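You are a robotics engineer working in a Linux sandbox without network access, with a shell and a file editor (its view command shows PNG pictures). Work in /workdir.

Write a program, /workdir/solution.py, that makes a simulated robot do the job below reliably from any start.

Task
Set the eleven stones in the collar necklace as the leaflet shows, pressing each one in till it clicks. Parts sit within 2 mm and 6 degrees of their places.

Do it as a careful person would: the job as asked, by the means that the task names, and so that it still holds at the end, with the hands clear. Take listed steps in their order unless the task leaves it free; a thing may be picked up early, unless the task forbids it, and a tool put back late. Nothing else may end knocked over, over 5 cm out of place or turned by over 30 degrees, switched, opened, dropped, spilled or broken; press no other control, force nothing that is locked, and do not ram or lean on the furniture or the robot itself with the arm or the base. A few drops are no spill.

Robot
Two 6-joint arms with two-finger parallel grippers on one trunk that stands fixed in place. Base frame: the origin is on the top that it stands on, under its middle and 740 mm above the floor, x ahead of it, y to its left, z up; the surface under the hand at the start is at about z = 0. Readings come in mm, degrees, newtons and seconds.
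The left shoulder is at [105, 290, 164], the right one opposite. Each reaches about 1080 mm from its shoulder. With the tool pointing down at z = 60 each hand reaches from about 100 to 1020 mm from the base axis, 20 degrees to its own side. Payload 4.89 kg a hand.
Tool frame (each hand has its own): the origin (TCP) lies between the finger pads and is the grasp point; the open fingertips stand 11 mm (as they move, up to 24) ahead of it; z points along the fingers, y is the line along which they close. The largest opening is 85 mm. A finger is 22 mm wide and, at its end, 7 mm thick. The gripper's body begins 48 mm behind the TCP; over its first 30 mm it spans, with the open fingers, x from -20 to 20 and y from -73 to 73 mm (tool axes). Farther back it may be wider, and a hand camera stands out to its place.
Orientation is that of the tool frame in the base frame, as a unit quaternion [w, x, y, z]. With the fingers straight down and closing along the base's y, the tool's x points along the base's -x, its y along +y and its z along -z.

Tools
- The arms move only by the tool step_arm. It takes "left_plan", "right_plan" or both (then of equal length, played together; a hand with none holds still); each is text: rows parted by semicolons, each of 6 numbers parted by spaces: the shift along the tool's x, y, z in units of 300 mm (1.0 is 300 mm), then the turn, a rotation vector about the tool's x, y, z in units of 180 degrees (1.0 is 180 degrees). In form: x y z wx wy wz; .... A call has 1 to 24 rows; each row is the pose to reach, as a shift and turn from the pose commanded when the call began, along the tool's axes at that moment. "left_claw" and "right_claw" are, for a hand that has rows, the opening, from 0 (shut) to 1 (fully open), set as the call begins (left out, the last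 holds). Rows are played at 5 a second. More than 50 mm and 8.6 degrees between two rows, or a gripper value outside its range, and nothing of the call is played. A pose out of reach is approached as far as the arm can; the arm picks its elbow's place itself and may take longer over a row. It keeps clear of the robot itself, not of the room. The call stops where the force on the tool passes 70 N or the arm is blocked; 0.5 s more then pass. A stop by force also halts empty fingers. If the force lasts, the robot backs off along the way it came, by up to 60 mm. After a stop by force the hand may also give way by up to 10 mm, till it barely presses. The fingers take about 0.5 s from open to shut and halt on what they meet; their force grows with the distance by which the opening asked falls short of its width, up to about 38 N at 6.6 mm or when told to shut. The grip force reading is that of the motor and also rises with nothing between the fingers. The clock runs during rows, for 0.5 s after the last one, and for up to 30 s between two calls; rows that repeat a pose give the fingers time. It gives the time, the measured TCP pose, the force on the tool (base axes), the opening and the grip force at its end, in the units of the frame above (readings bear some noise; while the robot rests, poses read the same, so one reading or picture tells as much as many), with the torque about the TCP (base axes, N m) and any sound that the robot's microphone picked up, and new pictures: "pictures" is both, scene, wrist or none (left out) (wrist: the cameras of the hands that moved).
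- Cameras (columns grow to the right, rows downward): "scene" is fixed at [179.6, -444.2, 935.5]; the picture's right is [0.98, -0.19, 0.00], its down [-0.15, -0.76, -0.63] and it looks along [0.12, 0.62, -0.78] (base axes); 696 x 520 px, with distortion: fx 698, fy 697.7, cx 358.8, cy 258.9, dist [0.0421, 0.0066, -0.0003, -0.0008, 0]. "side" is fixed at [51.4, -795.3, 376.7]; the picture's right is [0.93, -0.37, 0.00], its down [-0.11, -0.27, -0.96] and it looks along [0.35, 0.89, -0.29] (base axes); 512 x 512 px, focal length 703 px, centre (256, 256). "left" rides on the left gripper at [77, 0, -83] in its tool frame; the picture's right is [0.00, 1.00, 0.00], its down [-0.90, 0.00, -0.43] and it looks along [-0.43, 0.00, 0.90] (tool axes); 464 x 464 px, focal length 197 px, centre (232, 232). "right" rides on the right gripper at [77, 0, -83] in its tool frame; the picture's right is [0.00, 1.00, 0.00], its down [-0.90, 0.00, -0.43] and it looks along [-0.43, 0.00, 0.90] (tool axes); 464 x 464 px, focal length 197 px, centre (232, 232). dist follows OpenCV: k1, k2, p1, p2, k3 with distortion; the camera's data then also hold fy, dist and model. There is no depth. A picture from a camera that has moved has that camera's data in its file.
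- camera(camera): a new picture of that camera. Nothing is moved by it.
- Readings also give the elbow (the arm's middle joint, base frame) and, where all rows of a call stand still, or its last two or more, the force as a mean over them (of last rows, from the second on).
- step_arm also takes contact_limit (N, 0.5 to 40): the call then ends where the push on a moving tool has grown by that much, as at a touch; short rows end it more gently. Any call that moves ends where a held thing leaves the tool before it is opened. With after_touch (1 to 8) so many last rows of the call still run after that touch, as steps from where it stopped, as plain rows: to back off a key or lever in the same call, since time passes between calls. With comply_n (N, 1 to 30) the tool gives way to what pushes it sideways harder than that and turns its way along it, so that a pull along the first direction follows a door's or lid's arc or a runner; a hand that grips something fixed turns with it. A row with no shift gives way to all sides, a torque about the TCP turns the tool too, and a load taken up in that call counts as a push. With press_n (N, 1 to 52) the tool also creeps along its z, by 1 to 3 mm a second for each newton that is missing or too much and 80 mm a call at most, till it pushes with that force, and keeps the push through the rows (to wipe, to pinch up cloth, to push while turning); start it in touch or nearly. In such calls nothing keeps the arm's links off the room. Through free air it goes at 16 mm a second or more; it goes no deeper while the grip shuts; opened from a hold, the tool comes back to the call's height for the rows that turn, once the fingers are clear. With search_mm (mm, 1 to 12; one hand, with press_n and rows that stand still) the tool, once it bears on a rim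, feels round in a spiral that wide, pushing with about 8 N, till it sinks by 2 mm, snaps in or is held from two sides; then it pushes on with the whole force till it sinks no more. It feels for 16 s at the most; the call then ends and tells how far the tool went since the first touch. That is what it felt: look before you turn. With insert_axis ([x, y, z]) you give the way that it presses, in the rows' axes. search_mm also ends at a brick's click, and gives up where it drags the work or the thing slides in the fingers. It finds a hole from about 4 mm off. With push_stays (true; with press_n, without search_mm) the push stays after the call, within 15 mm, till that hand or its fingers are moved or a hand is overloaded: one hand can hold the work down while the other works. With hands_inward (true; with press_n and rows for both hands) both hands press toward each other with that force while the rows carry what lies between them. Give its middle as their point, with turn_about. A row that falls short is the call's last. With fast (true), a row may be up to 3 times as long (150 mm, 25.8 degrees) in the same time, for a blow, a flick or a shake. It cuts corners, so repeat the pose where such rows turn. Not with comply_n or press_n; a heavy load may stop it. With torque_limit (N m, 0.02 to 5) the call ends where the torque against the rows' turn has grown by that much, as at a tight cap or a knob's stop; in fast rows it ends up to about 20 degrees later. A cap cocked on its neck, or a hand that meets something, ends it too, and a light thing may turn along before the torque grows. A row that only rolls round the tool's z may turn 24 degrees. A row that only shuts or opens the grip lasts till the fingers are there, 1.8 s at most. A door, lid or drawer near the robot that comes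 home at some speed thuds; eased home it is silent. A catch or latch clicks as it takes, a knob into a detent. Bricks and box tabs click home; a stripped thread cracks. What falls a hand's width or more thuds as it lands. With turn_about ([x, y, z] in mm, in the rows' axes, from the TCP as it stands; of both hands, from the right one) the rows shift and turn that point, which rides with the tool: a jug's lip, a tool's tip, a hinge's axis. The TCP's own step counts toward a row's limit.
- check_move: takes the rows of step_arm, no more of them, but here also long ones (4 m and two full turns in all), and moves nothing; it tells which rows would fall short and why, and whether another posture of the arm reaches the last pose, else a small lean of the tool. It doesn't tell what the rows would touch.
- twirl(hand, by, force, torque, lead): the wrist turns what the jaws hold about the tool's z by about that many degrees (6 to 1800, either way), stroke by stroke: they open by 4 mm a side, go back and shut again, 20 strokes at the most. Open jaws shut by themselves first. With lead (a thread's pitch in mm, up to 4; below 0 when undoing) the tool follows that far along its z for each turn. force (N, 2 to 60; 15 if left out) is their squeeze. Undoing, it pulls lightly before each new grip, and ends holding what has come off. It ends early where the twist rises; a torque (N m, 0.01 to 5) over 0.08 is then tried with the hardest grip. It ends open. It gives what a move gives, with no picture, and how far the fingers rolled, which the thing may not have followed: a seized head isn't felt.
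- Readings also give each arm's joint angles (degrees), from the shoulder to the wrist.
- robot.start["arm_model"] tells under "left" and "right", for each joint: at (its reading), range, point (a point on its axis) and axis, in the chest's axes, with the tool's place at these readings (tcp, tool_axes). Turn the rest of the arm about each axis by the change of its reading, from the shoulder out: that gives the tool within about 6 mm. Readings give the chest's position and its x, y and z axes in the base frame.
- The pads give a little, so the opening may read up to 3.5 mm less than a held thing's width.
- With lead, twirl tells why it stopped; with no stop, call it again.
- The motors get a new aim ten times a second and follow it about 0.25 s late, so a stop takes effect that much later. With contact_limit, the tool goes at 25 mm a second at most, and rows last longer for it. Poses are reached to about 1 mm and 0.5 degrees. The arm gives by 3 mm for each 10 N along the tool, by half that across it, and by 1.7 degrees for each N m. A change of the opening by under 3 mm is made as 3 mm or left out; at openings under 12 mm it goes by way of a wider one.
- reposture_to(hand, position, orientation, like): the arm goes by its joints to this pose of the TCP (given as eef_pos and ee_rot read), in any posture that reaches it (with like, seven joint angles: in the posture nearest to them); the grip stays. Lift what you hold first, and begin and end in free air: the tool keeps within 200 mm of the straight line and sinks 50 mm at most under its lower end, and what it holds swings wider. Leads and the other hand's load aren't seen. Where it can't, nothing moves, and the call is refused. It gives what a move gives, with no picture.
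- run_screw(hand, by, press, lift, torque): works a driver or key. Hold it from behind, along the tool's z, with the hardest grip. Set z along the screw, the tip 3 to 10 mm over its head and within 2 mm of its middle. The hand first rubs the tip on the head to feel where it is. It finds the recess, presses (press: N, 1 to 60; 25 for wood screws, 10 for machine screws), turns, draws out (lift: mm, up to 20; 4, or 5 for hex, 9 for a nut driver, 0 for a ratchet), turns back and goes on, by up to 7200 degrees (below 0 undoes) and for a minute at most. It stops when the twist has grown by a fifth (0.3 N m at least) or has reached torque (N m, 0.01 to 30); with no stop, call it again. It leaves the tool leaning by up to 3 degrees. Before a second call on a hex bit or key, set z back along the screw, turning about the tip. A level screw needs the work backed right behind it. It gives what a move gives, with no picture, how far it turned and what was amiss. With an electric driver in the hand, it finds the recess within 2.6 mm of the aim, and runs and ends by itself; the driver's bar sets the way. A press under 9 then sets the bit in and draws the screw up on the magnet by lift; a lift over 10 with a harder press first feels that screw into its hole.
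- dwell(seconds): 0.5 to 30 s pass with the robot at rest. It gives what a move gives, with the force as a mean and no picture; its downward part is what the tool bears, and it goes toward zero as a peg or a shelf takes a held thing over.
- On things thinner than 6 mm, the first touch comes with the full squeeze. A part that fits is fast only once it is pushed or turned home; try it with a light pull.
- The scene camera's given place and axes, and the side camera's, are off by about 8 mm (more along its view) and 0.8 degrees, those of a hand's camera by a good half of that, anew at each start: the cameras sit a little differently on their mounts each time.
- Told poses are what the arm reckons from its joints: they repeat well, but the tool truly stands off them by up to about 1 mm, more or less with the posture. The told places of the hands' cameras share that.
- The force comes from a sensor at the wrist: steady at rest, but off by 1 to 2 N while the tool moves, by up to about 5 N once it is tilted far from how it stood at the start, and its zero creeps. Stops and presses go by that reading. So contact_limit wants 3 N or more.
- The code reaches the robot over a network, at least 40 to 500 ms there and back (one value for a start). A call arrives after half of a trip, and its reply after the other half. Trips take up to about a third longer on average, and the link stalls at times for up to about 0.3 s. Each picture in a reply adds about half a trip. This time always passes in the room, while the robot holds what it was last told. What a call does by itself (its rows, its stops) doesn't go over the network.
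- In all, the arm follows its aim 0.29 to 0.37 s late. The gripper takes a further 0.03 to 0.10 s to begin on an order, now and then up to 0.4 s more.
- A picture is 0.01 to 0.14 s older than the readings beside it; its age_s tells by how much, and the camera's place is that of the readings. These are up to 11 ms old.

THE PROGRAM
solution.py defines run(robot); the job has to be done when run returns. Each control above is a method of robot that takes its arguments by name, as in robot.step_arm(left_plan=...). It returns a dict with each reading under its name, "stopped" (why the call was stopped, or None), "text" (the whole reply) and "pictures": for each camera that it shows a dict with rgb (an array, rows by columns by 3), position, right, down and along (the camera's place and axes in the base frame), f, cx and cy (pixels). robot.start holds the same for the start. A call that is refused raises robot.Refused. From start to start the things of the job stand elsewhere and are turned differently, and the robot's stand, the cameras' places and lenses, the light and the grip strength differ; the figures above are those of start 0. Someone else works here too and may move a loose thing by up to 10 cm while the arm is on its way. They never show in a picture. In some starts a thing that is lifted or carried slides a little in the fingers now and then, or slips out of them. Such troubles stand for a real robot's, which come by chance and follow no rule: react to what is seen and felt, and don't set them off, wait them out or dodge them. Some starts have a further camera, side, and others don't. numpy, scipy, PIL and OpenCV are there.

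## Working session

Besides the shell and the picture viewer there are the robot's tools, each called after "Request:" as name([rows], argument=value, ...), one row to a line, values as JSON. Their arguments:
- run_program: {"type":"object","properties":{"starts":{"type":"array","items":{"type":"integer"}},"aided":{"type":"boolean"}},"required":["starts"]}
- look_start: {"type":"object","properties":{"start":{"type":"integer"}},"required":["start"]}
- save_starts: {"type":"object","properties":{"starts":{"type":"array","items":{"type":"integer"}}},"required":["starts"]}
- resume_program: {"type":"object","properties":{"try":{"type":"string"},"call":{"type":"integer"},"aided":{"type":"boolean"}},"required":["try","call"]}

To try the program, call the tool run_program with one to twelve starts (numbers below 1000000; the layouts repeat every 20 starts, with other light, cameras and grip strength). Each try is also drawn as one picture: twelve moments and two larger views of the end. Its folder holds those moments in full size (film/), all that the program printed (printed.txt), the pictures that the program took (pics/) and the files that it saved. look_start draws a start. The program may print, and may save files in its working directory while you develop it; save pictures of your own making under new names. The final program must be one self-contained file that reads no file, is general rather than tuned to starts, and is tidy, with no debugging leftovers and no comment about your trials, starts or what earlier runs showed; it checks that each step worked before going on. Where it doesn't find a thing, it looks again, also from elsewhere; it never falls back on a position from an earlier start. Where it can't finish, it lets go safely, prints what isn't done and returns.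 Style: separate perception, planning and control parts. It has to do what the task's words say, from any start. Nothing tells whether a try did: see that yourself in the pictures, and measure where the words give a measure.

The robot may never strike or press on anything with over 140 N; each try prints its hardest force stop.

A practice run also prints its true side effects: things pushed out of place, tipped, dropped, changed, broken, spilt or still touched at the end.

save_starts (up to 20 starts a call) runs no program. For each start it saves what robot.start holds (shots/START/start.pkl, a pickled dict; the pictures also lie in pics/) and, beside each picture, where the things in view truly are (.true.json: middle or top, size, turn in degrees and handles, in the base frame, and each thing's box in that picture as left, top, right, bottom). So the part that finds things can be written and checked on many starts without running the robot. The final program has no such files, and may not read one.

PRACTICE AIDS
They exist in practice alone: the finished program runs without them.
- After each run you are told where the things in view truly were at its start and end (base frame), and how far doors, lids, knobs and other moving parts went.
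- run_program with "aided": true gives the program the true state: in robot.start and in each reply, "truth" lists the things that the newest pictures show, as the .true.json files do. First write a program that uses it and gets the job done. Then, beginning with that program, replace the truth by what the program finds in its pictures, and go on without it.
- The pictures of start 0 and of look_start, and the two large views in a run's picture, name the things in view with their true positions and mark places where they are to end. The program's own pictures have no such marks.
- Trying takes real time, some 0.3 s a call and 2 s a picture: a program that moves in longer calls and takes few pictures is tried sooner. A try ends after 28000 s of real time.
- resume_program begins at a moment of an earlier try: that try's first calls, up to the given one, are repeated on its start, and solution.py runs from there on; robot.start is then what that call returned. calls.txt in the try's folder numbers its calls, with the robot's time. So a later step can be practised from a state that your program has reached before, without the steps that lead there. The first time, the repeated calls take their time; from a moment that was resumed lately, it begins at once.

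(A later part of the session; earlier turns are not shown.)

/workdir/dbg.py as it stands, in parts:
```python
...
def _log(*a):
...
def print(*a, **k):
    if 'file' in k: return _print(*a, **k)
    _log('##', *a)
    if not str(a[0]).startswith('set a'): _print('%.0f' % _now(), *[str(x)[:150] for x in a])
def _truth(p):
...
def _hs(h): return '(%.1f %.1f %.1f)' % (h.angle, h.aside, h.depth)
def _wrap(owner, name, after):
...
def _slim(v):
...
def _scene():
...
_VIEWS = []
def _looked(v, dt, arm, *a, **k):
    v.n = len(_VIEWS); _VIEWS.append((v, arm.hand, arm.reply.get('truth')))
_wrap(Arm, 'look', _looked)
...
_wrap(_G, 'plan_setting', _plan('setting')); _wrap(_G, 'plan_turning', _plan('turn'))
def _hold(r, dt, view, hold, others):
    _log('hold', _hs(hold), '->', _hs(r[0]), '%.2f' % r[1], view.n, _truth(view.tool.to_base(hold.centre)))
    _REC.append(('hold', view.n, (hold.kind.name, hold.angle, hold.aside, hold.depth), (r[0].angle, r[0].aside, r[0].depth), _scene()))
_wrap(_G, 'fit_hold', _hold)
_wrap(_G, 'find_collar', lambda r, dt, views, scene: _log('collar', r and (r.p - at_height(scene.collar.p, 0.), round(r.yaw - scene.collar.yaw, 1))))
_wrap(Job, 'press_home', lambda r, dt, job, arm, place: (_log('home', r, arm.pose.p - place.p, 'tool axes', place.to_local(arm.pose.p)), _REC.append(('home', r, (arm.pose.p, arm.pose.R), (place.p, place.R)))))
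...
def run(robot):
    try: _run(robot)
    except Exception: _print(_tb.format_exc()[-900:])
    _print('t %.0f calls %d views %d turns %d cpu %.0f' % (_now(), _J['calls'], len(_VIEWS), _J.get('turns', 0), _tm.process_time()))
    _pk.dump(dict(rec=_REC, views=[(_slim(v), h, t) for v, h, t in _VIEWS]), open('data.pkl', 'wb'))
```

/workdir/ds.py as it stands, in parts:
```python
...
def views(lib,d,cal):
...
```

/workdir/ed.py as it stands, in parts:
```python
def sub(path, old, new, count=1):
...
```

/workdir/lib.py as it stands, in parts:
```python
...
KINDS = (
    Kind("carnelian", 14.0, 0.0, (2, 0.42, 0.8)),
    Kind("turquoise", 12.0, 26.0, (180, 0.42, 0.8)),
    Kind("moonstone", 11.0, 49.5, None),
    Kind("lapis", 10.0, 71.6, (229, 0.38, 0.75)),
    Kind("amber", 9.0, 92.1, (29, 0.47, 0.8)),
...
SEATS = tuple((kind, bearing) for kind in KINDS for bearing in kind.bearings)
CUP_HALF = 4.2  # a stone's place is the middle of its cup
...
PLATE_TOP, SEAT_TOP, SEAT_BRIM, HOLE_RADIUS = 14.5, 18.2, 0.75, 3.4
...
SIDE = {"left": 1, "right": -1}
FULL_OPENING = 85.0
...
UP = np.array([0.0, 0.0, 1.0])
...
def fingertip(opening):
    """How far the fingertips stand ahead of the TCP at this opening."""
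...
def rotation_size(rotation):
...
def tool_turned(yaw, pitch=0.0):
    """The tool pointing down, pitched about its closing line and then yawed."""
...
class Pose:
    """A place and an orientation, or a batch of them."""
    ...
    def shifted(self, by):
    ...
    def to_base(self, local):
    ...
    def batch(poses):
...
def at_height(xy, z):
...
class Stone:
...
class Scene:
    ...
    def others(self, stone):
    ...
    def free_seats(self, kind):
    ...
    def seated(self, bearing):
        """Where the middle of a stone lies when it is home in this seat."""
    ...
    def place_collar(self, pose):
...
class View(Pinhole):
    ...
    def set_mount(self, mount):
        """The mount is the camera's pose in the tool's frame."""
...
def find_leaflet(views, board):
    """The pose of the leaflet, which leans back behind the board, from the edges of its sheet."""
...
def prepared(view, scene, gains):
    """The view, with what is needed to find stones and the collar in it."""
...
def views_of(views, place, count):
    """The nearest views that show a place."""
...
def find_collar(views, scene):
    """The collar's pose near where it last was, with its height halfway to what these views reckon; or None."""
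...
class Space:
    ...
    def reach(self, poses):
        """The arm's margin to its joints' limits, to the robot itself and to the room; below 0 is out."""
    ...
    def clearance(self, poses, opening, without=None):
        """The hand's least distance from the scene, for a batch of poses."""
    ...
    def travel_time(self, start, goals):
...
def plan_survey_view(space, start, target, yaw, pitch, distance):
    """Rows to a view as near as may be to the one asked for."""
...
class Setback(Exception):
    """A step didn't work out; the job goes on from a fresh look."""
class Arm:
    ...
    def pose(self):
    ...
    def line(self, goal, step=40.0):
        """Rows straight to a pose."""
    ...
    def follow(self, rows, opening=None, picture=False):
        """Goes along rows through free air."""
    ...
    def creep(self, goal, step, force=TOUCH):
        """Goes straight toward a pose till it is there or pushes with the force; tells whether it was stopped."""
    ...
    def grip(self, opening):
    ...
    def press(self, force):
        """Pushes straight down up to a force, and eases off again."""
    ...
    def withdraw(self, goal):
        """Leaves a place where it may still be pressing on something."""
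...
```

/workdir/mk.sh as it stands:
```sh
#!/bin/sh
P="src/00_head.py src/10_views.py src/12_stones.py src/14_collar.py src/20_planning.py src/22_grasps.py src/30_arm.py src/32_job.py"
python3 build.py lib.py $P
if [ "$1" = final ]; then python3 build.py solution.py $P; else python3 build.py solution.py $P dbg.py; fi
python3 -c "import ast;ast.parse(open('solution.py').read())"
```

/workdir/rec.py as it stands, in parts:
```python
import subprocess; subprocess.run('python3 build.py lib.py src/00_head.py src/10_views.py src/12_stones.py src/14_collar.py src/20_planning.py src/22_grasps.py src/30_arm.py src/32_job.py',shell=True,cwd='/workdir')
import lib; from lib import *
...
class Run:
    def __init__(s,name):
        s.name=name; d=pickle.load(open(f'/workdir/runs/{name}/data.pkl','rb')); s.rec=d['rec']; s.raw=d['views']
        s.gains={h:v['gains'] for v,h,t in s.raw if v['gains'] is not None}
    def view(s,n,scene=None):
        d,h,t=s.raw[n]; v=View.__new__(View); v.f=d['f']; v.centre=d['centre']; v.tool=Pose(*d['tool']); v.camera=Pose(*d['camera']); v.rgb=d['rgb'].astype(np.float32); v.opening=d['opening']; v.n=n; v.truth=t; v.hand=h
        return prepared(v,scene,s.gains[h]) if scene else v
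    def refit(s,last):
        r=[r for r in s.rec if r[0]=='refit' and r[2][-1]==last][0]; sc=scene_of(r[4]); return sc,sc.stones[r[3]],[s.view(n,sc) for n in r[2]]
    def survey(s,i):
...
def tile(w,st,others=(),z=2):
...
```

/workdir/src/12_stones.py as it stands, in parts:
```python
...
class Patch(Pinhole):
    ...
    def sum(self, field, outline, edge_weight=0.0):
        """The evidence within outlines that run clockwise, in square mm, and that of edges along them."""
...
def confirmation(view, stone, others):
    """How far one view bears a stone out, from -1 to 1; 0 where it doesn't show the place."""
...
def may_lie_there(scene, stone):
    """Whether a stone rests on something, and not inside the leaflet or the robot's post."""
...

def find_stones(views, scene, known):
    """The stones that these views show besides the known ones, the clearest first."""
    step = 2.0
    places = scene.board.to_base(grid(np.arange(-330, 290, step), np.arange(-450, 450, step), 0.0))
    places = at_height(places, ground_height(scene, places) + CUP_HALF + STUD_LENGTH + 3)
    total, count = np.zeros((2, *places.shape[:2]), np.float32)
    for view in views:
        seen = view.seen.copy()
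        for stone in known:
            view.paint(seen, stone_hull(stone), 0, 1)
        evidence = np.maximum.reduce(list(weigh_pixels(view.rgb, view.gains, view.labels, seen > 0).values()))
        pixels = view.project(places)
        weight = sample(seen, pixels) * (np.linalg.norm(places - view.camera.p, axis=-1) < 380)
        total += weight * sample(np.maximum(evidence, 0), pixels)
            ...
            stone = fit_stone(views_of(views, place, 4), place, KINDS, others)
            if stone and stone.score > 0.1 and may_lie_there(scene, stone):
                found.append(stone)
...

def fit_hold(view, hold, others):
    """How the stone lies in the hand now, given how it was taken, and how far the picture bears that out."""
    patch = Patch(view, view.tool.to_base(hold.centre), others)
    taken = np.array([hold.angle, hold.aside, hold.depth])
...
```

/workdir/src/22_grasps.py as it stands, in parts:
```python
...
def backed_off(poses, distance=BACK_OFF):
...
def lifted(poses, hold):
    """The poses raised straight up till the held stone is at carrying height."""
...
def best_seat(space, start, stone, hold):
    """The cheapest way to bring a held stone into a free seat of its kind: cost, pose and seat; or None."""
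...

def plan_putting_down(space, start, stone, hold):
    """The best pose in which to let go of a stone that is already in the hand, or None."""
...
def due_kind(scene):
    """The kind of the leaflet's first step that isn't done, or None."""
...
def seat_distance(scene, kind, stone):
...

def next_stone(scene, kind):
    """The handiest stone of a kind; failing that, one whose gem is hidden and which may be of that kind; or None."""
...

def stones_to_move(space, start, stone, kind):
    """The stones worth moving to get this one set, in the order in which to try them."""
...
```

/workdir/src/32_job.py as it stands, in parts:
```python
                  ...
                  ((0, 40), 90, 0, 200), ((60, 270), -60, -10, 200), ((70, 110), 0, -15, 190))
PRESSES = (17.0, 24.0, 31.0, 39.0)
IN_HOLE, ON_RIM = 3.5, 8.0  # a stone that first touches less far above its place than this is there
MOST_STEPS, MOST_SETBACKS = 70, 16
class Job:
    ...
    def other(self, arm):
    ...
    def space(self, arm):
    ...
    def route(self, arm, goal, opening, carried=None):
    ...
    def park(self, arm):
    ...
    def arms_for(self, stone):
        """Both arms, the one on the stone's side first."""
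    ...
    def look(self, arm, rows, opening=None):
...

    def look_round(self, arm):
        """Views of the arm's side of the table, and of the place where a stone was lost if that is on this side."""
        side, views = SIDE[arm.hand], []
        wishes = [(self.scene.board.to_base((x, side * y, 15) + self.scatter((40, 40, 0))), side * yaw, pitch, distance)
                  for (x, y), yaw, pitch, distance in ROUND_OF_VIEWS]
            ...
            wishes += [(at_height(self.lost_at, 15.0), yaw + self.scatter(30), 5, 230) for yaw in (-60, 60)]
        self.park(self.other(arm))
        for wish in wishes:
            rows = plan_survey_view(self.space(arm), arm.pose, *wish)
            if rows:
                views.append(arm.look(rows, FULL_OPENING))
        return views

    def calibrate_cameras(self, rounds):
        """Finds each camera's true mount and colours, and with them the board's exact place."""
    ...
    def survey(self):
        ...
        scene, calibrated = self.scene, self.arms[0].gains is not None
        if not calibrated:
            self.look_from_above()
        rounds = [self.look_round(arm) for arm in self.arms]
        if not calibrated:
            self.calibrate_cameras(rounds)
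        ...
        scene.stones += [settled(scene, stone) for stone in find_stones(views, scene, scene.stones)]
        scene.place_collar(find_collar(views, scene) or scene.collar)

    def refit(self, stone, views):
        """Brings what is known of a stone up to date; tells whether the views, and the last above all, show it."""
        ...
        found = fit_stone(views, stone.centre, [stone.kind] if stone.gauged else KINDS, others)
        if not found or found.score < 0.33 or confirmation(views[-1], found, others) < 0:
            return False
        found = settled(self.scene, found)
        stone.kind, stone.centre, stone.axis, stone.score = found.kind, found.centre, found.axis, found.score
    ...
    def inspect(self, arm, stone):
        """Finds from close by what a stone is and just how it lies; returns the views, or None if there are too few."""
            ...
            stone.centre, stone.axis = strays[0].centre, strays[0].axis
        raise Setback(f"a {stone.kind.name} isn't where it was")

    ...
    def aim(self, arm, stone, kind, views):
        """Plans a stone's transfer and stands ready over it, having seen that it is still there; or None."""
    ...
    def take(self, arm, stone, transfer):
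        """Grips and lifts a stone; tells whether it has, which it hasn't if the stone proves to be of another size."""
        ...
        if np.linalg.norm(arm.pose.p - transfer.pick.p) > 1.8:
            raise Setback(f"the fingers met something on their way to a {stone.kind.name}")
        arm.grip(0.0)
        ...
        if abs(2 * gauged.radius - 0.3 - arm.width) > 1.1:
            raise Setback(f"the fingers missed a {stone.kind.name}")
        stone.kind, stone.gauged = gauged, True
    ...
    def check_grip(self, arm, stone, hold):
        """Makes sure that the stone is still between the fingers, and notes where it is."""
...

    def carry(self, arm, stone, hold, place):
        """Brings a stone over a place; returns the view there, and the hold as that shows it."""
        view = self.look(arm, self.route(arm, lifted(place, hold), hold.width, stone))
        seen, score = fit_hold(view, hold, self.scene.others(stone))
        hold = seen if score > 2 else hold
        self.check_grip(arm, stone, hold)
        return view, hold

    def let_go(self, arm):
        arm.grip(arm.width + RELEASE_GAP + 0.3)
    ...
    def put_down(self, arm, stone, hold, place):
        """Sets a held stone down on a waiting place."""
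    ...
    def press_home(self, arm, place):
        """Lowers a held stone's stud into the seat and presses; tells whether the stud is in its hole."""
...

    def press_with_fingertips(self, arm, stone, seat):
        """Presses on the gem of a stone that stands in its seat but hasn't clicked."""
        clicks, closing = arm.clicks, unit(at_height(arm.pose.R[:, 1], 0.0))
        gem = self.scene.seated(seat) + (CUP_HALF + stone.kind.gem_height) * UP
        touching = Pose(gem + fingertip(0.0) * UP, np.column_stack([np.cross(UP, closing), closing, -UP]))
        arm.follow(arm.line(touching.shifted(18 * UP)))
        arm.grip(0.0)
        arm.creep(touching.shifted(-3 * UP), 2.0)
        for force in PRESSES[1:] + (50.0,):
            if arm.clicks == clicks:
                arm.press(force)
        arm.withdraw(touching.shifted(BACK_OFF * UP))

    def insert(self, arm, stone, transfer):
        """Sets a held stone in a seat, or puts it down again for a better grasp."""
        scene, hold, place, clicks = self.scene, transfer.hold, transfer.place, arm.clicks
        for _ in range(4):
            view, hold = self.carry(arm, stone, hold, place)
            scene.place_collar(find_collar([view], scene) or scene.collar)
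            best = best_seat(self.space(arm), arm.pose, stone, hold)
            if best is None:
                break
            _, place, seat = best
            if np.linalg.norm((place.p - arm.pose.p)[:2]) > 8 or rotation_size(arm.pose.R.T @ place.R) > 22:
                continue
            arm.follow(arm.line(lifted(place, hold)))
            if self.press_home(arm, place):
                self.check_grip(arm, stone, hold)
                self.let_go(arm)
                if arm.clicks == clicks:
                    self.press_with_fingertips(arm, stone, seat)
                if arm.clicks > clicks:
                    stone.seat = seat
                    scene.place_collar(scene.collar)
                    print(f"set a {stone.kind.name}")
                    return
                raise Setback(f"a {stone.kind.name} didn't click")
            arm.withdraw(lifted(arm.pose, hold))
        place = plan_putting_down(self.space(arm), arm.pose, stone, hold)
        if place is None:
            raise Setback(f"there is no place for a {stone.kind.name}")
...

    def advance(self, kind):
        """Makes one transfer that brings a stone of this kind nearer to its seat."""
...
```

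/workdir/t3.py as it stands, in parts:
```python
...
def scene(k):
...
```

```bash
cd /workdir && cp -r src tmp/src_v1 && python3 - <<'EOF'
from ed import sub
import re
# ---- perception
p='src/12_stones.py'
sub(p,'''            if stone and stone.score > 0.1 and may_lie_there(scene, stone):''','''            if stone and stone.score > 0.25 and may_lie_there(scene, stone):''')
s=open(p).read(); i=s.index('\n\ndef fit_hold'); open(p,'w').write(s[:i])

# ---- planning
p='src/22_grasps.py'
sub(p,'''def plan_putting_down(''','''def plan_pressing(space, start, stone):
    """The pose in which the shut fingertips touch the top of an upright stone's gem, or None."""
    R = tool_turned(np.arange(0.0, 360, 15))
    tcp = stone.centre + (CUP_HALF + stone.kind.gem_height + fingertip(0.0)) * UP
    poses = Pose(np.tile(tcp, (len(R), 1)), R)
    free = (space.reach(poses) > 0) & (space.clearance(poses, 0.0, stone) > 1.5)
    return poses[free][np.argmin(space.travel_time(start, poses[free]))] if free.any() else None


def plan_putting_down(''')
s=open(p).read()
a=s.index('def next_stone'); b=s.index('def stones_to_move')
s=s[:a]+'''def seat_under(scene, stone):
    """The free seat of its own kind that a loose stone stands in, or None."""
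    return next((bearing for bearing in scene.free_seats(stone.kind)
                 if stone.tilt < 12 and np.linalg.norm(stone.centre - scene.seated(bearing)) < 3.5), None)


def next_stone(scene, kind):
    """The handiest stone of a kind; failing that, the one most likely mistaken for another kind; or None."""
    def spare(sort):
        return sum(stone.kind is sort for stone in scene.loose) > len(scene.free_seats(sort))

    fitting = sorted((stone for stone in scene.loose if stone.kind is kind), key=lambda stone: -stone.score)
    if fitting:
        return min(fitting[:len(scene.free_seats(kind))],
                   key=lambda stone: stone.tilt + seat_distance(scene, kind, stone) / 10)
    doubtful = [stone for stone in scene.loose if not stone.gauged and (spare(stone.kind) or stone.tilt > 60)]
    return min(doubtful, key=lambda stone: stone.score - spare(stone.kind), default=None)


'''+s[b:]
open(p,'w').write(s)

# ---- job
p='src/32_job.py'
sub(p,'''        if not calibrated:
            self.calibrate_cameras(rounds)
        scene.leaflet = find_leaflet(sum(rounds, []), scene.board)
''','''        if not calibrated:
            self.calibrate_cameras(rounds)
            scene.leaflet = find_leaflet(sum(rounds, []), scene.board)
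''')
sub(p,'''        scene.place_collar(find_collar(views, scene) or scene.collar)

    def refit''','''        collar = find_collar(views, scene)
        if collar is None:
            raise Setback("the collar isn't found")
        scene.place_collar(collar)

    def refit''')
sub(p,'''        if not found or found.score < 0.33 or confirmation(views[-1], found, others) < 0:
            return False
''','''        if not found or found.score < 0.35 or not may_lie_there(self.scene, found):
            return False
        if confirmation(views[-1], found, others) < -0.25:
            return False
''')
s=open(p).read()
a=s.index('    def carry('); b=s.index('    def let_go')
s=s[:a]+'''    def carry(self, arm, stone, hold, place):
        """Brings a stone over a place; returns the view from there."""
        view = self.look(arm, self.route(arm, lifted(place, hold), hold.width, stone))
        self.check_grip(arm, stone, hold)
        return view

'''+s[b:]
a=s.index('    def press_with_fingertips('); b=s.index('    def advance')
s=s[:a]+'''    def press_with_fingertips(self, arm, stone, seat):
        """Presses on the gem of a stone that stands in its seat but hasn't clicked; tells whether it is home."""
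        clicks, home = arm.clicks, replace(stone, centre=self.scene.seated(seat))
        touching = plan_pressing(self.space(arm), arm.pose, stone, home.centre)
        if touching is None:
            return False
        arm.follow(self.route(arm, backed_off(touching, 20), FULL_OPENING), 0.0)
        arm.creep(touching.shifted(-5 * UP), 1.0)
        short = arm.pose.p[2] - touching.p[2]
        for force in FINGERTIP_PRESSES:
            if arm.clicks == clicks and abs(short) < IN_HOLE:
                arm.press(force)
        arm.withdraw(backed_off(touching))
        return arm.clicks > clicks or abs(short) < 1.5

    def mark_set(self, stone, seat):
        stone.seat = seat
        self.scene.place_collar(self.scene.collar)
        print(f"set: {stone.kind.name}")

    def line_up(self, arm, stone, hold, place):
        """Brings a held stone right over a seat as the camera now shows it; returns the pose and seat, or None."""
        for _ in range(3):
            view = self.carry(arm, stone, hold, place)
            self.scene.place_collar(find_collar([view], self.scene) or self.scene.collar)
            best = best_seat(self.space(arm), arm.pose, stone, hold)
            if best is None:
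                return None
            _, place, seat = best
            if np.linalg.norm((place.p - arm.pose.p)[:2]) < 8 and rotation_size(arm.pose.R.T @ place.R) < 22:
                arm.follow(arm.line(lifted(place, hold)))
                return place, seat
        return None

    def insert(self, arm, stone, hold, place):
        """Sets a held stone in a seat, or puts it down again for a better grasp."""
        for _ in range(2):
            goal, clicks = self.line_up(arm, stone, hold, place), arm.clicks
            if goal is None:
                break
            place, seat = goal
            if self.press_home(arm, place):
                stone.centre, stone.axis = self.scene.seated(seat), UP
                if arm.clicks > clicks:
                    self.mark_set(stone, seat)
                return self.let_go(arm)
            arm.withdraw(lifted(arm.pose, hold))
            self.check_grip(arm, stone, hold)
        place = plan_putting_down(self.space(arm), arm.pose, stone, hold)
        if place is None:
            raise Setback(f"there is no place for the {stone.kind.name}")
        self.put_down(arm, stone, hold, place)

'''+s[b:]
open(p,'w').write(s)
EOF
cat ed.py build.py; grep -n "collar None" -B3 -A6 runs/012_start11/log.txt runs/012_start5/log.txt | cut -c1-220
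```

```text
def sub(path, old, new, count=1):
    s=open(path).read()
    assert old in s, (path, old)
    open(path,'w').write(s.replace(old,new,count))
import sys
def build(parts,out):
    open(out,'w').write(''.join(open(p).read() for p in parts))
if __name__=='__main__':
    build(sys.argv[2:],sys.argv[1])
runs/012_start11/log.txt-167- 577.5    #209 r lim 4.0  err [-0.   0.1 -0.8] z 29.9 F [-0.1, -0.1, 0.0] w 26.4   
runs/012_start11/log.txt-168- 579.3    #210 r lim None  err [ 0.1 -0.1  0. ] z 29.9 F [0.1, -0.6, -0.2] w 15.6   
runs/012_start11/log.txt-169- 586.6 hold (0.0 0.0 1.6) -> (0.1 -0.1 1.6) 0.10 65 TRUE jade [0.  0.2 1. ] t1
runs/012_start11/log.txt:170: 586.6 collar None
runs/012_start11/log.txt-171- 591.3    #214 r lim 4.0  err [ 0.6 -0.2  0.5] z 51.9 F [-0.2, 0.0, 0.0] w 15.6   
runs/012_start11/log.txt-172- 595.8    #216 r lim 4.0  err [-0.7 -0.2  6. ] z 45.4 F [0.0, -0.4, 0.5] w 15.6  the force on the tool changed by as much as  
runs/012_start11/log.txt-173- 598.5    #217 r lim 17.0  err [ 0.1  0.1 11.3] z 45.4 F [-0.4, -0.7, 1.1] w 15.6  the force on the tool changed by as much as  
runs/012_start11/log.txt-174- 602.0    #218 r lim 24.0  err [ 0.1 -0.3 12. ] z 43.5 F [0.0, -0.4, 0.7] w 15.6 snap  the force on the tool changed by as much as 
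runs/012_start11/log.txt-175- 602.0 home True [-0.5 -0.4 -0.9] tool axes [ 0.2 -0.6  0.9]
runs/012_start11/log.txt-176- 606.0 ## set a jade
--
runs/012_start5/log.txt-88- 262.9    #107 l lim 4.0  err [ 0.5 -0.3 -0.1] z 40.4 F [-0.7, 0.5, -0.6] w 30.4   
runs/012_start5/log.txt-89- 264.3    #108 l lim None  err [ 0.   0.  -0.1] z 40.3 F [-0.6, 0.5, -0.5] w 20.0   
runs/012_start5/log.txt-90- 269.2 hold (5.0 0.0 1.6) -> (3.3 0.4 0.8) 0.53 41 TRUE lapi [1.  0.3 0.8] t3
runs/012_start5/log.txt:91: 269.2 collar None
runs/012_start5/log.txt-92- 273.1    #112 l lim 4.0  err [-0.4  0.2  0.2] z 52.0 F [0.4, 0.6, 0.3] w 20.0   
runs/012_start5/log.txt-93- 276.8    #114 l lim 4.0  err [-0.2 -0.2  5.6] z 45.4 F [-0.2, 0.2, 1.0] w 20.0  he force on the tool changed by as much as w 
runs/012_start5/log.txt-94- 279.3    #115 l lim 17.0  err [0.  0.1 9.5] z 43.6 F [0.1, -0.4, 1.1] w 20.0 snap he force on the tool changed by as much as w 
runs/012_start5/log.txt-95- 279.3 home True [-0.2 -0.1 -1.2] tool axes [-0.1  0.1  1.2]
runs/012_start5/log.txt-96- 282.3 ## set a lapis
runs/012_start5/log.txt-97- 297.4 refit True lapi [ 228.6 -321.4   10.6] t48 s0.71 [42, 43, 44] TRUE lapi [-0.6 -0.6 -0.6] t47
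```

```bash
cd /workdir && python3 - <<'EOF'
from ed import sub
p='src/22_grasps.py'
sub(p,'''def plan_pressing(space, start, stone):
    """The pose in which the shut fingertips touch the top of an upright stone's gem, or None."""
    R = tool_turned(np.arange(0.0, 360, 15))
    tcp = stone.centre + (''','''def plan_pressing(space, start, stone, seat):
    """The pose in which the shut fingertips touch a stone's gem when it is home in a seat, or None."""
    R = tool_turned(np.arange(0.0, 360, 15))
    tcp = space.scene.seated(seat) + (''')
p='src/32_job.py'
sub(p,'''        clicks, home = arm.clicks, replace(stone, centre=self.scene.seated(seat))
        touching = plan_pressing(self.space(arm), arm.pose, stone, home.centre)
        if touching is None:
            return False
        arm.follow(self.route(arm, backed_off(touching, 20), FULL_OPENING), 0.0)
''','''        clicks, touching = arm.clicks, plan_pressing(self.space(arm), arm.pose, stone, seat)
        if touching is None:
            return False
        arm.grip(0.0)
        arm.follow(self.route(arm, backed_off(touching, 15), 0.0))
''')
sub(p,'''PRESSES = (17.0, 24.0, 31.0, 39.0)
''','''PRESSES, FINGERTIP_PRESSES = (17.0, 24.0, 31.0, 39.0), (24.0, 39.0, 50.0)
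''')
s=open(p).read()
a=s.index('    def advance')
s=s[:a]+'''    def handle(self, arm, stone, kind):
        """Does the next thing that a stone needs while this kind is due; tells whether the arm had a way to."""
        views = self.inspect(arm, stone)
        if views is None:
            return False
        seat = seat_under(self.scene, stone) if stone.kind is kind else None
        if seat is not None and self.press_with_fingertips(arm, stone, seat):
            self.mark_set(stone, seat)
            return True
        transfer = self.aim(arm, stone, kind, views)
        if transfer and self.take(arm, stone, transfer):
            finish = self.put_down if transfer.seat is None else self.insert
            finish(arm, stone, transfer.hold, transfer.place)
        return transfer is not None

    # ---- the whole job

    def advance(self, kind):
        """Makes one move that brings a stone of this kind nearer to its seat."""
        wanted = next_stone(self.scene, kind)
        if wanted is None:
            raise Setback(f"the next {kind.name} isn't found")
        first = self.arms_for(wanted)[0]
        self.park(self.other(first))
        for stone in stones_to_move(self.space(first), first.pose, wanted, kind):
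            for arm in self.arms_for(stone):
                self.park(self.other(arm))
                if self.handle(arm, stone, kind):
                    return
        raise Setback(f"there is no way to take the next {kind.name}")

    def check_collar(self):
        """Looks over the finished collar; a seat that is seen to be empty is free again."""
        scene, arm = self.scene, min(self.arms, key=lambda arm: arm.pose.p[2])
        views = self.look_at(arm, [(scene.collar.to_base((-20, y, SEAT_TOP)), -y, 0, 170) for y in (45, -45)])
        views = [prepared(view, scene, arm.gains) for view in views]
        scene.place_collar(find_collar(views, scene) or scene.collar)
        missing = [stone for stone in scene.stones if stone.is_set
                   and max((confirmation(view, stone, scene.others(stone)) for view in views), default=0.0) < 0]
        if missing:
            scene.stones = [stone for stone in scene.stones if stone not in missing]
            raise Setback(f"{len(missing)} of the stones that clicked aren't seen in their seats")

    def free_hand(self, arm):
        """Lowers whatever the hand still holds till it touches, lets go and backs off."""
        if arm.width > 60:
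            return
        if arm.reply[f"{arm.hand}_grasp_force"] > 10:
            if arm.width > 10:
                arm.creep(Pose(at_height(arm.pose.p, 10.0), arm.pose.R), 3.0)
            self.let_go(arm)
        elif self.space(arm).clearance(Pose.batch([arm.pose]), arm.width)[0] < 10:
            arm.withdraw(backed_off(arm.pose))

    def work(self):
        """Takes the leaflet's steps in their order, starting from a fresh look after each setback."""
        fresh = False
        for _ in range(MOST_STEPS):
            try:
                if not fresh:
                    for arm in self.arms:
                        self.free_hand(arm)
                    self.survey()
                    fresh = True
                kind = due_kind(self.scene)
                if kind is None:
                    return self.check_collar()
                self.advance(kind)
            except Setback as setback:
                print(setback)
                self.setbacks, fresh = self.setbacks + 1, False
                if self.setbacks >= MOST_SETBACKS:
                    return

    def leave(self):
        """Empties the hands and takes them well clear of the work."""
        for arm in self.arms:
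            try:
                self.free_hand(arm)
                if self.scene.board is not None:
                    self.park(arm)
            except Setback as setback:
                print(setback)


def run(robot):
    job = Job(robot)
    job.work()
    job.leave()
    left = [kind.name for kind in KINDS for _ in job.scene.free_seats(kind)]
    print("not set: " + ", ".join(left) if left else "all eleven stones are set")
'''
open(p,'w').write(s)
sub(p,'''    def look_round(self, arm):
        """Views of the arm's side of the table, and of the place where a stone was lost if that is on this side."""
        side, views = SIDE[arm.hand], []
''','''    def look_at(self, arm, wishes):
        """Views as near as may be to these, each given as its target, the tool's yaw and pitch, and the distance."""
        self.park(self.other(arm))
        views = []
        for wish in wishes:
            rows = plan_survey_view(self.space(arm), arm.pose, *wish)
            if rows:
                views.append(arm.look(rows, FULL_OPENING))
        return views

    def look_round(self, arm):
        """Views of the arm's side of the table, and of the place where a stone was lost if that is on this side."""
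        side = SIDE[arm.hand]
''')
sub(p,'''        self.park(self.other(arm))
        for wish in wishes:
            rows = plan_survey_view(self.space(arm), arm.pose, *wish)
            if rows:
                views.append(arm.look(rows, FULL_OPENING))
        return views

    def calibrate_cameras''','''        return self.look_at(arm, wishes)

    def calibrate_cameras''')
s=open(p).read()
s=s.replace('f"a {stone.kind.name}','f"the {stone.kind.name}').replace('to a {stone.kind.name}','to the {stone.kind.name}').replace('missed a {stone','missed the {stone')
open(p,'w').write(s)

# ---- dev wrapper
p='dbg.py'
sub(p,"startswith('set a')","startswith('set:')")
sub(p,'''    v.n = len(_VIEWS); _VIEWS.append((v, arm.hand, arm.reply.get('truth')))''','''    v.n = len(_VIEWS); d = _slim(v); d['rgb'] = cv2.imencode('.png', d['rgb'])[1]; d['gains'] = arm.gains
    _VIEWS.append((d, arm.hand, arm.reply.get('truth')))''')
sub(p,"views=[(_slim(v), h, t) for v, h, t in _VIEWS])","views=_VIEWS, mounts={a.hand: (a.mount.p, a.mount.R, a.gains) for a in _J['job'].arms})")
s=open(p).read()
a=s.index('def _hold('); b=s.index("_wrap(_G, 'find_collar'")
s=s[:a]+'''def _carry(v, dt, job, arm, stone, hold, place):
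    _log('hold', _hs(hold), v.n, _truth(v.tool.to_base(hold.centre)))
    _REC.append(('hold', v.n, (hold.kind.name, hold.angle, hold.aside, hold.depth), None, _scene()))
_wrap(Job, 'carry', _carry)
_wrap(Job, 'press_with_fingertips', lambda r, dt, job, arm, stone, seat: _log('fingertips', r))
def _checked(r, dt, job, arm, wishes):
    _REC.append(('look_at', [v.n for v in r], _scene()))
    if due_kind(job.scene) is None:
        _log('final', [np.array([confirmation(prepared(v, job.scene, arm.gains), s, job.scene.others(s)) for s in job.scene.stones]) for v in r])
_wrap(Job, 'look_at', _checked)
'''+s[b:]
open(p,'w').write(s)

p='rec.py'
sub(p,"s.rec=d['rec']; s.raw=d['views']","s.rec=d['rec']; s.raw=d['views']; s.mounts=d.get('mounts')")
sub(p,"v.rgb=d['rgb'].astype(np.float32)","v.rgb=(d['rgb'] if d['rgb'].ndim==3 else cv2.imdecode(d['rgb'],1)).astype(np.float32)")
sub(p,"v.hand=h\n","v.hand=h\n        if s.mounts: v.set_mount(Pose(*s.mounts[h][:2]))\n")
sub(p,"if v['gains'] is not None}\n","if v['gains'] is not None}\n        if s.mounts: s.gains={h:m[2] for h,m in s.mounts.items()}\n")
EOF
./mk.sh && cat > a6.py <<'EOF'
from rec import *
import sys,collections
A=collections.defaultdict(list)
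for f in sorted(sum([glob.glob(f'runs/{a}_*/data.pkl') for a in sys.argv[1:]],[])):
    R=Run(f.split('/')[1]); n=len([r for r in R.rec if r[0]=='survey'])
    for i in range(min(n,3)):
        sc,W=R.survey(i)
        for k,b in SEATS:
            c=sc.seated(b); V=views_of(W,c,2); st=[s for s in sc.stones if s.seat==b]
            if not st and any(np.linalg.norm(s.centre-c)<25 for s in sc.loose): continue
            s=st[0] if st else Stone(k,c,UP)
            A[k.name,bool(st)].append(max(confirmation(v,s,sc.others(s)) for v in V))
np.set_printoptions(precision=2)
for k in sorted(A): print(k,len(A[k]),np.percentile(A[k],[0,10,50,90,100]))
EOF
python3 a6.py 011 012
```

```text
('amber', False) 41 [-0.44 -0.33 -0.23  0.05  0.14]
('amber', True) 2 [0.6 0.6 0.6 0.6 0.6]
('carnelian', False) 14 [-0.8  -0.35 -0.09  0.06  0.13]
('carnelian', True) 7 [0.77 0.8  0.87 0.92 0.92]
('jade', False) 43 [-0.51 -0.41 -0.25 -0.07  0.02]
('jade', True) 1 [0.65 0.65 0.65 0.65 0.65]
('lapis', False) 41 [-0.38 -0.34 -0.27  0.01  0.16]
('lapis', True) 3 [0.74 0.74 0.75 0.83 0.85]
('moonstone', False) 37 [-0.1   0.05  0.15  0.22  0.3 ]
('moonstone', True) 7 [0.22 0.25 0.36 0.46 0.51]
('turquoise', False) 29 [-0.79 -0.4  -0.22 -0.01  0.13]
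('turquoise', True) 13 [0.74 0.75 0.8  0.84 0.85]
```

```bash
cd /workdir && python3 - <<'EOF'
from ed import sub
p='src/32_job.py'
sub(p,'''        missing = [stone for stone in scene.stones if stone.is_set
                   and max((confirmation(view, stone, scene.others(stone)) for view in views), default=0.0) < 0]
''','''        missing = [stone for stone in scene.stones if stone.is_set and is_absent(views, stone, scene.others(stone))]
''')
p='src/12_stones.py'
sub(p,'''def find_stones(''','''def is_absent(views, stone, others):
    """Whether the views show a stone's place, and none of them the stone."""
    return max((confirmation(view, stone, others) for view in views_of(views, stone.centre, 2)), default=1.0) < 0.1


def find_stones(''')
EOF
./mk.sh && cat >> solution.py <<'EOF'
PRESSES = (5.0,); MOST_STEPS = 9
_pf = Job.press_with_fingertips
def _pf2(self, arm, stone, seat):
    global FINGERTIP_PRESSES
    n = sum(s.is_set for s in self.scene.stones)
    FINGERTIP_PRESSES = (50.0,) if n % 2 else (24.0, 39.0, 50.0)
    r = _pf(self, arm, stone, seat)
    if n in (0, 2):
        _log('again on a set stone'); _pf(self, arm, stone, seat)
    return r
Job.press_with_fingertips = _pf2
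EOF
```

```text
(no output)
```

Request:
run_program(starts=[0], aided=true)

```text
start 0: the program ran to its end; ended at 358 s after 146 calls; force stops 0; side effects: none; picture: runs/013_start0/film.png
truly, at the start (base frame, mm): carnelian stone middle [265.0, 20.0, 21.0], turned 11.0 degrees; turquoise stone middle [278.0, -15.0, 21.0], turned -178.0 degrees; turquoise stone middle [195.0, 271.0, 9.0], turned -21.0 degrees; moonstone stone middle [236.0, -64.0, 20.0], turned 11.0 degrees; moonstone stone middle [319.0, -274.0, 8.0], turned 91.0 degrees; lapis stone middle [221.0, -225.0, 8.0], turned -29.0 degrees; lapis stone middle [282.0, 316.0, 8.0], turned -173.0 degrees; amber stone middle [382.0, 136.0, 20.0], turned -43.0 degrees; amber stone middle [207.0, 31.0, 8.0], turned -136.0 degrees; jade stone middle [263.0, 79.0, 20.0], turned -47.0 degrees; jade stone middle [436.0, 242.0, 20.0], turned 29.0 degrees; collar necklace leaflet middle [630.0, 84.0, 133.0], turned -90.0 degrees; setting board middle [355.0, 35.0, 10.0], turned -90.0 degrees; collar necklace middle [357.0, 35.0, 16.0], turned -90.0 degrees
truly, at the end (base frame, mm): carnelian stone middle [290.0, 37.0, 23.0], turned 42.0 degrees; turquoise stone middle [297.0, 2.0, 23.0], turned -171.0 degrees; turquoise stone middle [299.0, 71.0, 23.0], turned -40.0 degrees; moonstone stone middle [317.0, -23.0, 23.0], turned 21.0 degrees; moonstone stone middle [319.0, 96.0, 24.0], turned -90.0 degrees; lapis stone middle [221.0, -225.0, 8.0], turned -29.0 degrees; lapis stone middle [282.0, 316.0, 8.0], turned -173.0 degrees; amber stone middle [382.0, 136.0, 20.0], turned -44.0 degrees; amber stone middle [207.0, 31.0, 8.0], turned -136.0 degrees; jade stone middle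 [281.0, 141.0, 20.0], turned -24.0 degrees; jade stone middle [436.0, 242.0, 20.0], turned 29.0 degrees; collar necklace leaflet middle [630.0, 84.0, 133.0], turned -90.0 degrees
358 not set: moonstone, lapis, lapis, amber, amber, jade, jade
t 358 calls 146 views 44 turns 0 cpu 17
```

```bash
cd /workdir && cut -c1-200 runs/013_start0/log.txt | sed -n 14,200p
```

```text
  68.8 refit True carn [266.   20.4  20.4] t17 s0.83 [14, 15, 16] TRUE carn [-1.   0.6  0.6] t18
  68.8 setting left 0.7s hold (-5.0 0.0 1.0) gap 10 tilts 14 5 end 0 cost 2.7 seat 0.0
  72.7 refit True carn [265.8  20.5  20.5] t16 s0.81 [14, 15, 16, 17] TRUE carn [-0.8  0.5  0.5] t18
  75.8    #23 l lim 4.0  err [ 0.1  0.4 -0. ] z 44.5 F [-0.2, -0.6, -1.0] w 38.3   
  77.3    #24 l lim 4.0  err [ 0.4 -1.2 -0.1] z 42.5 F [-0.2, -0.3, -0.9] w 38.3   
  78.7    #25 l lim None  err [0.  0.1 0.1] z 42.6 F [-0.2, -0.3, -0.6] w 28.1   
  82.5 hold (-5.0 0.0 1.0) 18 TRUE carn [0.2 0.9 0.3] t1
  82.5 collar (array([-0.3, -0.1, -0.5]), np.float64(-0.0))
  86.7    #29 l lim 4.0  err [-0.2 -0.2  0.3] z 51.9 F [-0.7, -0.2, 0.5] w 28.1   
  90.4    #31 l lim 4.0  err [ 0.2 -0.2  6.9] z 46.5 F [-0.6, 0.4, 1.3] w 28.1  he force on the tool changed by as much as w 
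  91.9    #32 l lim 5.0  err [0.  0.4 7.1] z 46.7 F [-0.6, -0.2, 1.3] w 28.1  he force on the tool changed by as much as w 
  91.9 home True [0.2 0.2 2.1] tool axes [ 0.  -0.2 -2.1]
 100.2 refit True carn [289.5  36.4  23.4] t1 s0.80 [19, 20] TRUE carn [-0.5 -0.4  0.6] t0
 102.3    #37 l lim None  err [-0.1  0.   0. ] z 54.2 F [0.5, -0.5, -1.5] w 0.0   
 109.2    #39 l lim 4.0  err [-0.2 -0.5  5.8] z 57.2 F [0.3, 0.2, 0.9] w 0.0  the force on the tool changed by as much as  
 112.4    #40 l lim 24.0  err [ 0.2 -0.3 12.6] z 55.9 F [0.5, -0.1, 1.5] w 0.0 snap the force on the tool changed by as much as  
 114.0 fingertips True
 114.0 again on a set stone
 115.3    #42 l lim None  err [ 0.  -0.1  0. ] z 87.6 F [0.0, -0.1, -0.7] w 0.0   
 121.2    #44 l lim 4.0  err [-0.3  0.2  4.6] z 56.0 F [-0.1, -0.1, 0.7] w 0.0  the force on the tool changed by as much as  
 124.2    #45 l lim 24.0  err [ 0.2 -1.2 13.8] z 55.9 F [0.5, -0.5, 1.0] w 0.0  the force on the tool changed by as much as  
 128.1    #46 l lim 39.0  err [ 0.1 -0.1 19.3] z 55.8 F [0.1, -0.2, 2.3] w 0.0  the force on the tool changed by as much as  
 130.9    #47 l lim None 50.0 err [ 0.1 -0.2 -0.3] z 55.5 F [-9.9, 9.2, 50.0] w 0.0   
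 134.0 fingertips True
 134.0 ## set: carnelian
 146.3 refit True turq [278.2 -14.8  20.4] t21 s0.83 [21, 22, 23] TRUE turq [-0.2 -0.2  0.6] t22
 146.3 setting right 0.8s hold (-10.0 0.0 1.0) gap 10 tilts 14 10 end 0 cost 4.0 seat -26.0
 149.9 refit True turq [278.3 -14.8  20.5] t22 s0.80 [21, 22, 23, 24] TRUE turq [-0.3 -0.2  0.5] t22
 153.0    #55 r lim 4.0  err [-0.1  0.7  0.3] z 45.1 F [0.3, 0.5, 0.8] w 34.4   
 154.7    #56 r lim 4.0  err [ 0.2 -0.2 -0.9] z 41.9 F [0.2, 0.5, 0.3] w 34.4   
 156.4    #57 r lim None  err [0. 0. 0.] z 41.9 F [0.5, 0.4, 0.5] w 23.6   
 159.9 hold (-10.0 0.0 1.0) 25 TRUE turq [ 0.5 -0.2  1.3] t2
 159.9 collar (array([ 0.6, -0.1, -0.3]), np.float64(-0.4))
 163.9    #61 r lim 4.0  err [ 0.8  0.4 -0.4] z 51.3 F [0.4, -0.2, 0.7] w 23.6   
 167.7    #63 r lim 4.0  err [-0.6 -0.4  6. ] z 45.7 F [0.2, 0.1, 0.5] w 23.6  the force on the tool changed by as much as  
 169.2    #64 r lim 5.0  err [0.1 0.1 6.9] z 45.7 F [0.2, 0.0, 0.8] w 23.6  the force on the tool changed by as much as  
 169.2 home True [-0.5 -0.3  1. ] tool axes [ 0.1 -0.6 -1. ]
 180.8 refit True turq [297.2   1.1  23.2] t2 s0.88 [26, 27] TRUE turq [-0.2 -0.1  0.8] t0
 182.9    #70 l lim None  err [-0.1  0.   0. ] z 55.3 F [-0.2, -0.4, -2.2] w 0.0   
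 189.8    #72 l lim 4.0  err [ 0.4 -0.1  5.4] z 56.2 F [-0.2, 0.0, 1.0] w 0.0  the force on the tool changed by as much as  
 192.7    #73 l lim None 50.0 err [ 0.1 -0.1 -1.8] z 54.4 F [-7.0, 10.3, 50.7] w 0.0 snap  
 195.7 fingertips True
 195.7 ## set: turquoise
 201.6 refit True turq [195.1 271.2   8.2] t0 s0.82 [28, 29] TRUE turq [-0.1 -0.2  0.8] t0
 201.6 setting left 1.8s hold (15.0 0.0 1.6) gap 10 tilts 15 15 end 0 cost 4.9 seat 26.0
 205.4 refit True turq [195.2 271.2   8.1] t0 s0.73 [28, 29, 30] TRUE turq [-0.2 -0.2  0.9] t0
 208.4    #79 l lim 4.0  err [-0.2 -0.  -0.5] z 31.2 F [0.3, 0.2, 0.0] w 34.4   
 209.9    #80 l lim 4.0  err [ 0.1 -0.8  0.9] z 30.6 F [0.4, 0.4, -0.2] w 34.4   
 211.4    #81 l lim None  err [ 0.4  1.2 -0.2] z 30.4 F [0.3, 0.2, -0.4] w 23.6   
 215.6 hold (15.0 0.0 1.6) 31 TRUE turq [ 0.2 -0.1 -0.2] t0
 215.6 collar (array([ 0. ,  0.2, -0.6]), np.float64(-0.1))
 219.7    #85 l lim 4.0  err [-0.7 -0.2 -0.4] z 50.0 F [0.6, -0.1, -0.6] w 23.6   
 223.3    #87 l lim 4.0  err [0.4 0.  7.3] z 45.7 F [0.8, 0.0, 0.0] w 23.6  he force on the tool changed by as much as w 
 224.8    #88 l lim 5.0  err [ 0.  -0.1  6.9] z 45.7 F [0.6, -0.1, -0.1] w 23.6  he force on the tool changed by as much as w 
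 224.8 home True [ 0.4 -0.1  2.3] tool axes [-0.4 -0.4 -2.3]
 231.7 refit True turq [297.9  70.8  23.1] t2 s0.87 [32, 33] TRUE turq [ 0.1 -0.8  0.9] t0
 233.8    #93 l lim None  err [ 0.1  0.  -0.1] z 55.0 F [1.1, 0.1, -1.9] w 0.0   
 240.8    #95 l lim 4.0  err [0.1 0.4 5.8] z 56.3 F [-0.3, 0.6, 0.8] w 0.0  the force on the tool changed by as much as  
 243.9    #96 l lim 24.0  err [ 0.3 -0.1 12.5] z 54.9 F [0.3, -0.1, 1.5] w 0.0 snap the force on the tool changed by as much as  
 245.6 fingertips True
 245.6 again on a set stone
 246.9    #98 l lim None  err [-0.1  0.   0. ] z 87.4 F [-0.1, 0.3, -0.8] w 0.0   
 252.8    #100 l lim 4.0  err [-0.5 -0.3  4.8] z 55.3 F [0.0, 0.3, 0.8] w 0.0  the force on the tool changed by as much as  
 255.5    #101 l lim 24.0  err [ 0.2 -0.2 13.8] z 55.2 F [0.1, 0.0, 1.5] w 0.0  the force on the tool changed by as much as  
 259.5    #102 l lim 39.0  err [ 0.2 -0.2 19.4] z 55.2 F [0.2, 0.2, 3.0] w 0.0  the force on the tool changed by as much as  
 262.3    #103 l lim None 50.0 err [ 0.4 -0.2 -0.4] z 54.8 F [-12.2, 11.9, 50.8] w 0.0   
 265.3 fingertips True
 265.3 ## set: turquoise
 274.6 refit True moon [236.9 -64.1  20.6] t0 s0.94 [34, 35] TRUE moon [-0.9  0.1 -0.6] t0
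 274.6 setting right 0.1s hold (0.0 0.0 1.6) gap 10 tilts 0 0 end 0 cost 0.2 seat -49.5
 277.0 refit True moon [236.8 -64.2  20.6] t0 s0.89 [34, 35, 36] TRUE moon [-0.8  0.2 -0.6] t0
 280.0    #110 r lim 4.0  err [ 1.1 -0.  -0.3] z 44.8 F [0.0, 0.2, 0.3] w 32.0   
 281.7    #111 r lim 4.0  err [-0.3  0.1  0.6] z 43.7 F [0.3, 0.2, 0.4] w 32.0   
 283.2    #112 r lim None  err [ 0.   0.  -0.8] z 42.9 F [-0.1, 0.1, 0.1] w 21.6   
 286.5 hold (0.0 0.0 1.6) 37 TRUE moon [ 0.2 -0.3 -0.1] t1
 286.5 collar (array([ 1.1,  0.1, -0.4]), np.float64(-0.5))
 290.5    #116 r lim 4.0  err [-0.2 -0.   0.2] z 51.7 F [0.1, 0.0, 0.2] w 21.6   
 294.3    #118 r lim 4.0  err [-0.1  0.1  6.8] z 46.3 F [-0.3, -0.3, 1.0] w 21.6  the force on the tool changed by as much as  
 295.8    #119 r lim 5.0  err [0.  0.  6.9] z 46.3 F [0.0, -0.3, 1.0] w 21.6  the force on the tool changed by as much as  
 295.8 home True [-0.1  0.1  1.8] tool axes [ 0.1  0.  -1.8]
 303.1 refit True moon [317.4 -23.2  23.5] t1 s0.69 [38, 39] TRUE moon [-0.4  0.2  0.5] t0
 305.0    #124 r lim None  err [-0.1  0.   0.1] z 55.7 F [0.3, 0.1, 0.2] w 0.0   
 311.9    #126 r lim 4.0  err [0.7 0.2 5.4] z 55.8 F [0.2, 0.3, 1.1] w 0.0   the force on the tool changed by as much as 
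 314.7    #127 r lim None 50.0 err [-0.1  0.  -1.8] z 54.0 F [-9.9, -9.1, 49.0] w 0.0 snap  
 317.7 fingertips True
 317.7 ## set: moonstone
 323.2 refit True moon [ 319.  -274.2    8.3] t0 s0.82 [40, 41] TRUE moon [ 0.   0.2 -0.3] t0
 323.2 setting right 0.0s hold (0.0 0.0 1.6) gap 10 tilts 0 0 end 0 cost 0.6 seat 49.5
 326.6 refit True moon [ 319.1 -274.4    8.2] t0 s0.75 [40, 41, 42] TRUE moon [-0.1  0.4 -0.2] t0
 329.9    #133 r lim 4.0  err [-0.1  0.1 -0. ] z 32.7 F [-0.1, -0.1, 0.5] w 32.0   
 331.4    #134 r lim 4.0  err [ 0.3  0.2 -0.2] z 30.5 F [-0.3, 0.4, 0.5] w 32.0   
 332.9    #135 r lim None  err [0. 0. 0.] z 30.5 F [-0.3, 0.3, 0.6] w 22.0   
 341.6 hold (0.0 0.0 1.6) 43 TRUE moon [0.2 0.1 0.4] t1
 341.6 collar (array([-0.4,  0.6, -0.6]), np.float64(0.1))
 345.9    #140 r lim 4.0  err [-0.3  0.4  0.2] z 51.5 F [-0.1, -0.1, 0.5] w 22.0   
 349.6    #142 r lim 4.0  err [ 0.1 -0.3  6.5] z 45.8 F [0.2, 0.3, 0.7] w 22.0  the force on the tool changed by as much as  
 351.1    #143 r lim 5.0  err [0.  0.1 6.8] z 45.7 F [0.3, 0.5, 1.5] w 22.0  the force on the tool changed by as much as  
 351.1 home True [ 0.1 -0.2  1.4] tool axes [ 0.1 -0.2 -1.4]
 357.7 ## not set: moonstone, lapis, lapis, amber, amber, jade, jade
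```

```bash
cd /workdir && ./mk.sh
```

```text
(no output)
```

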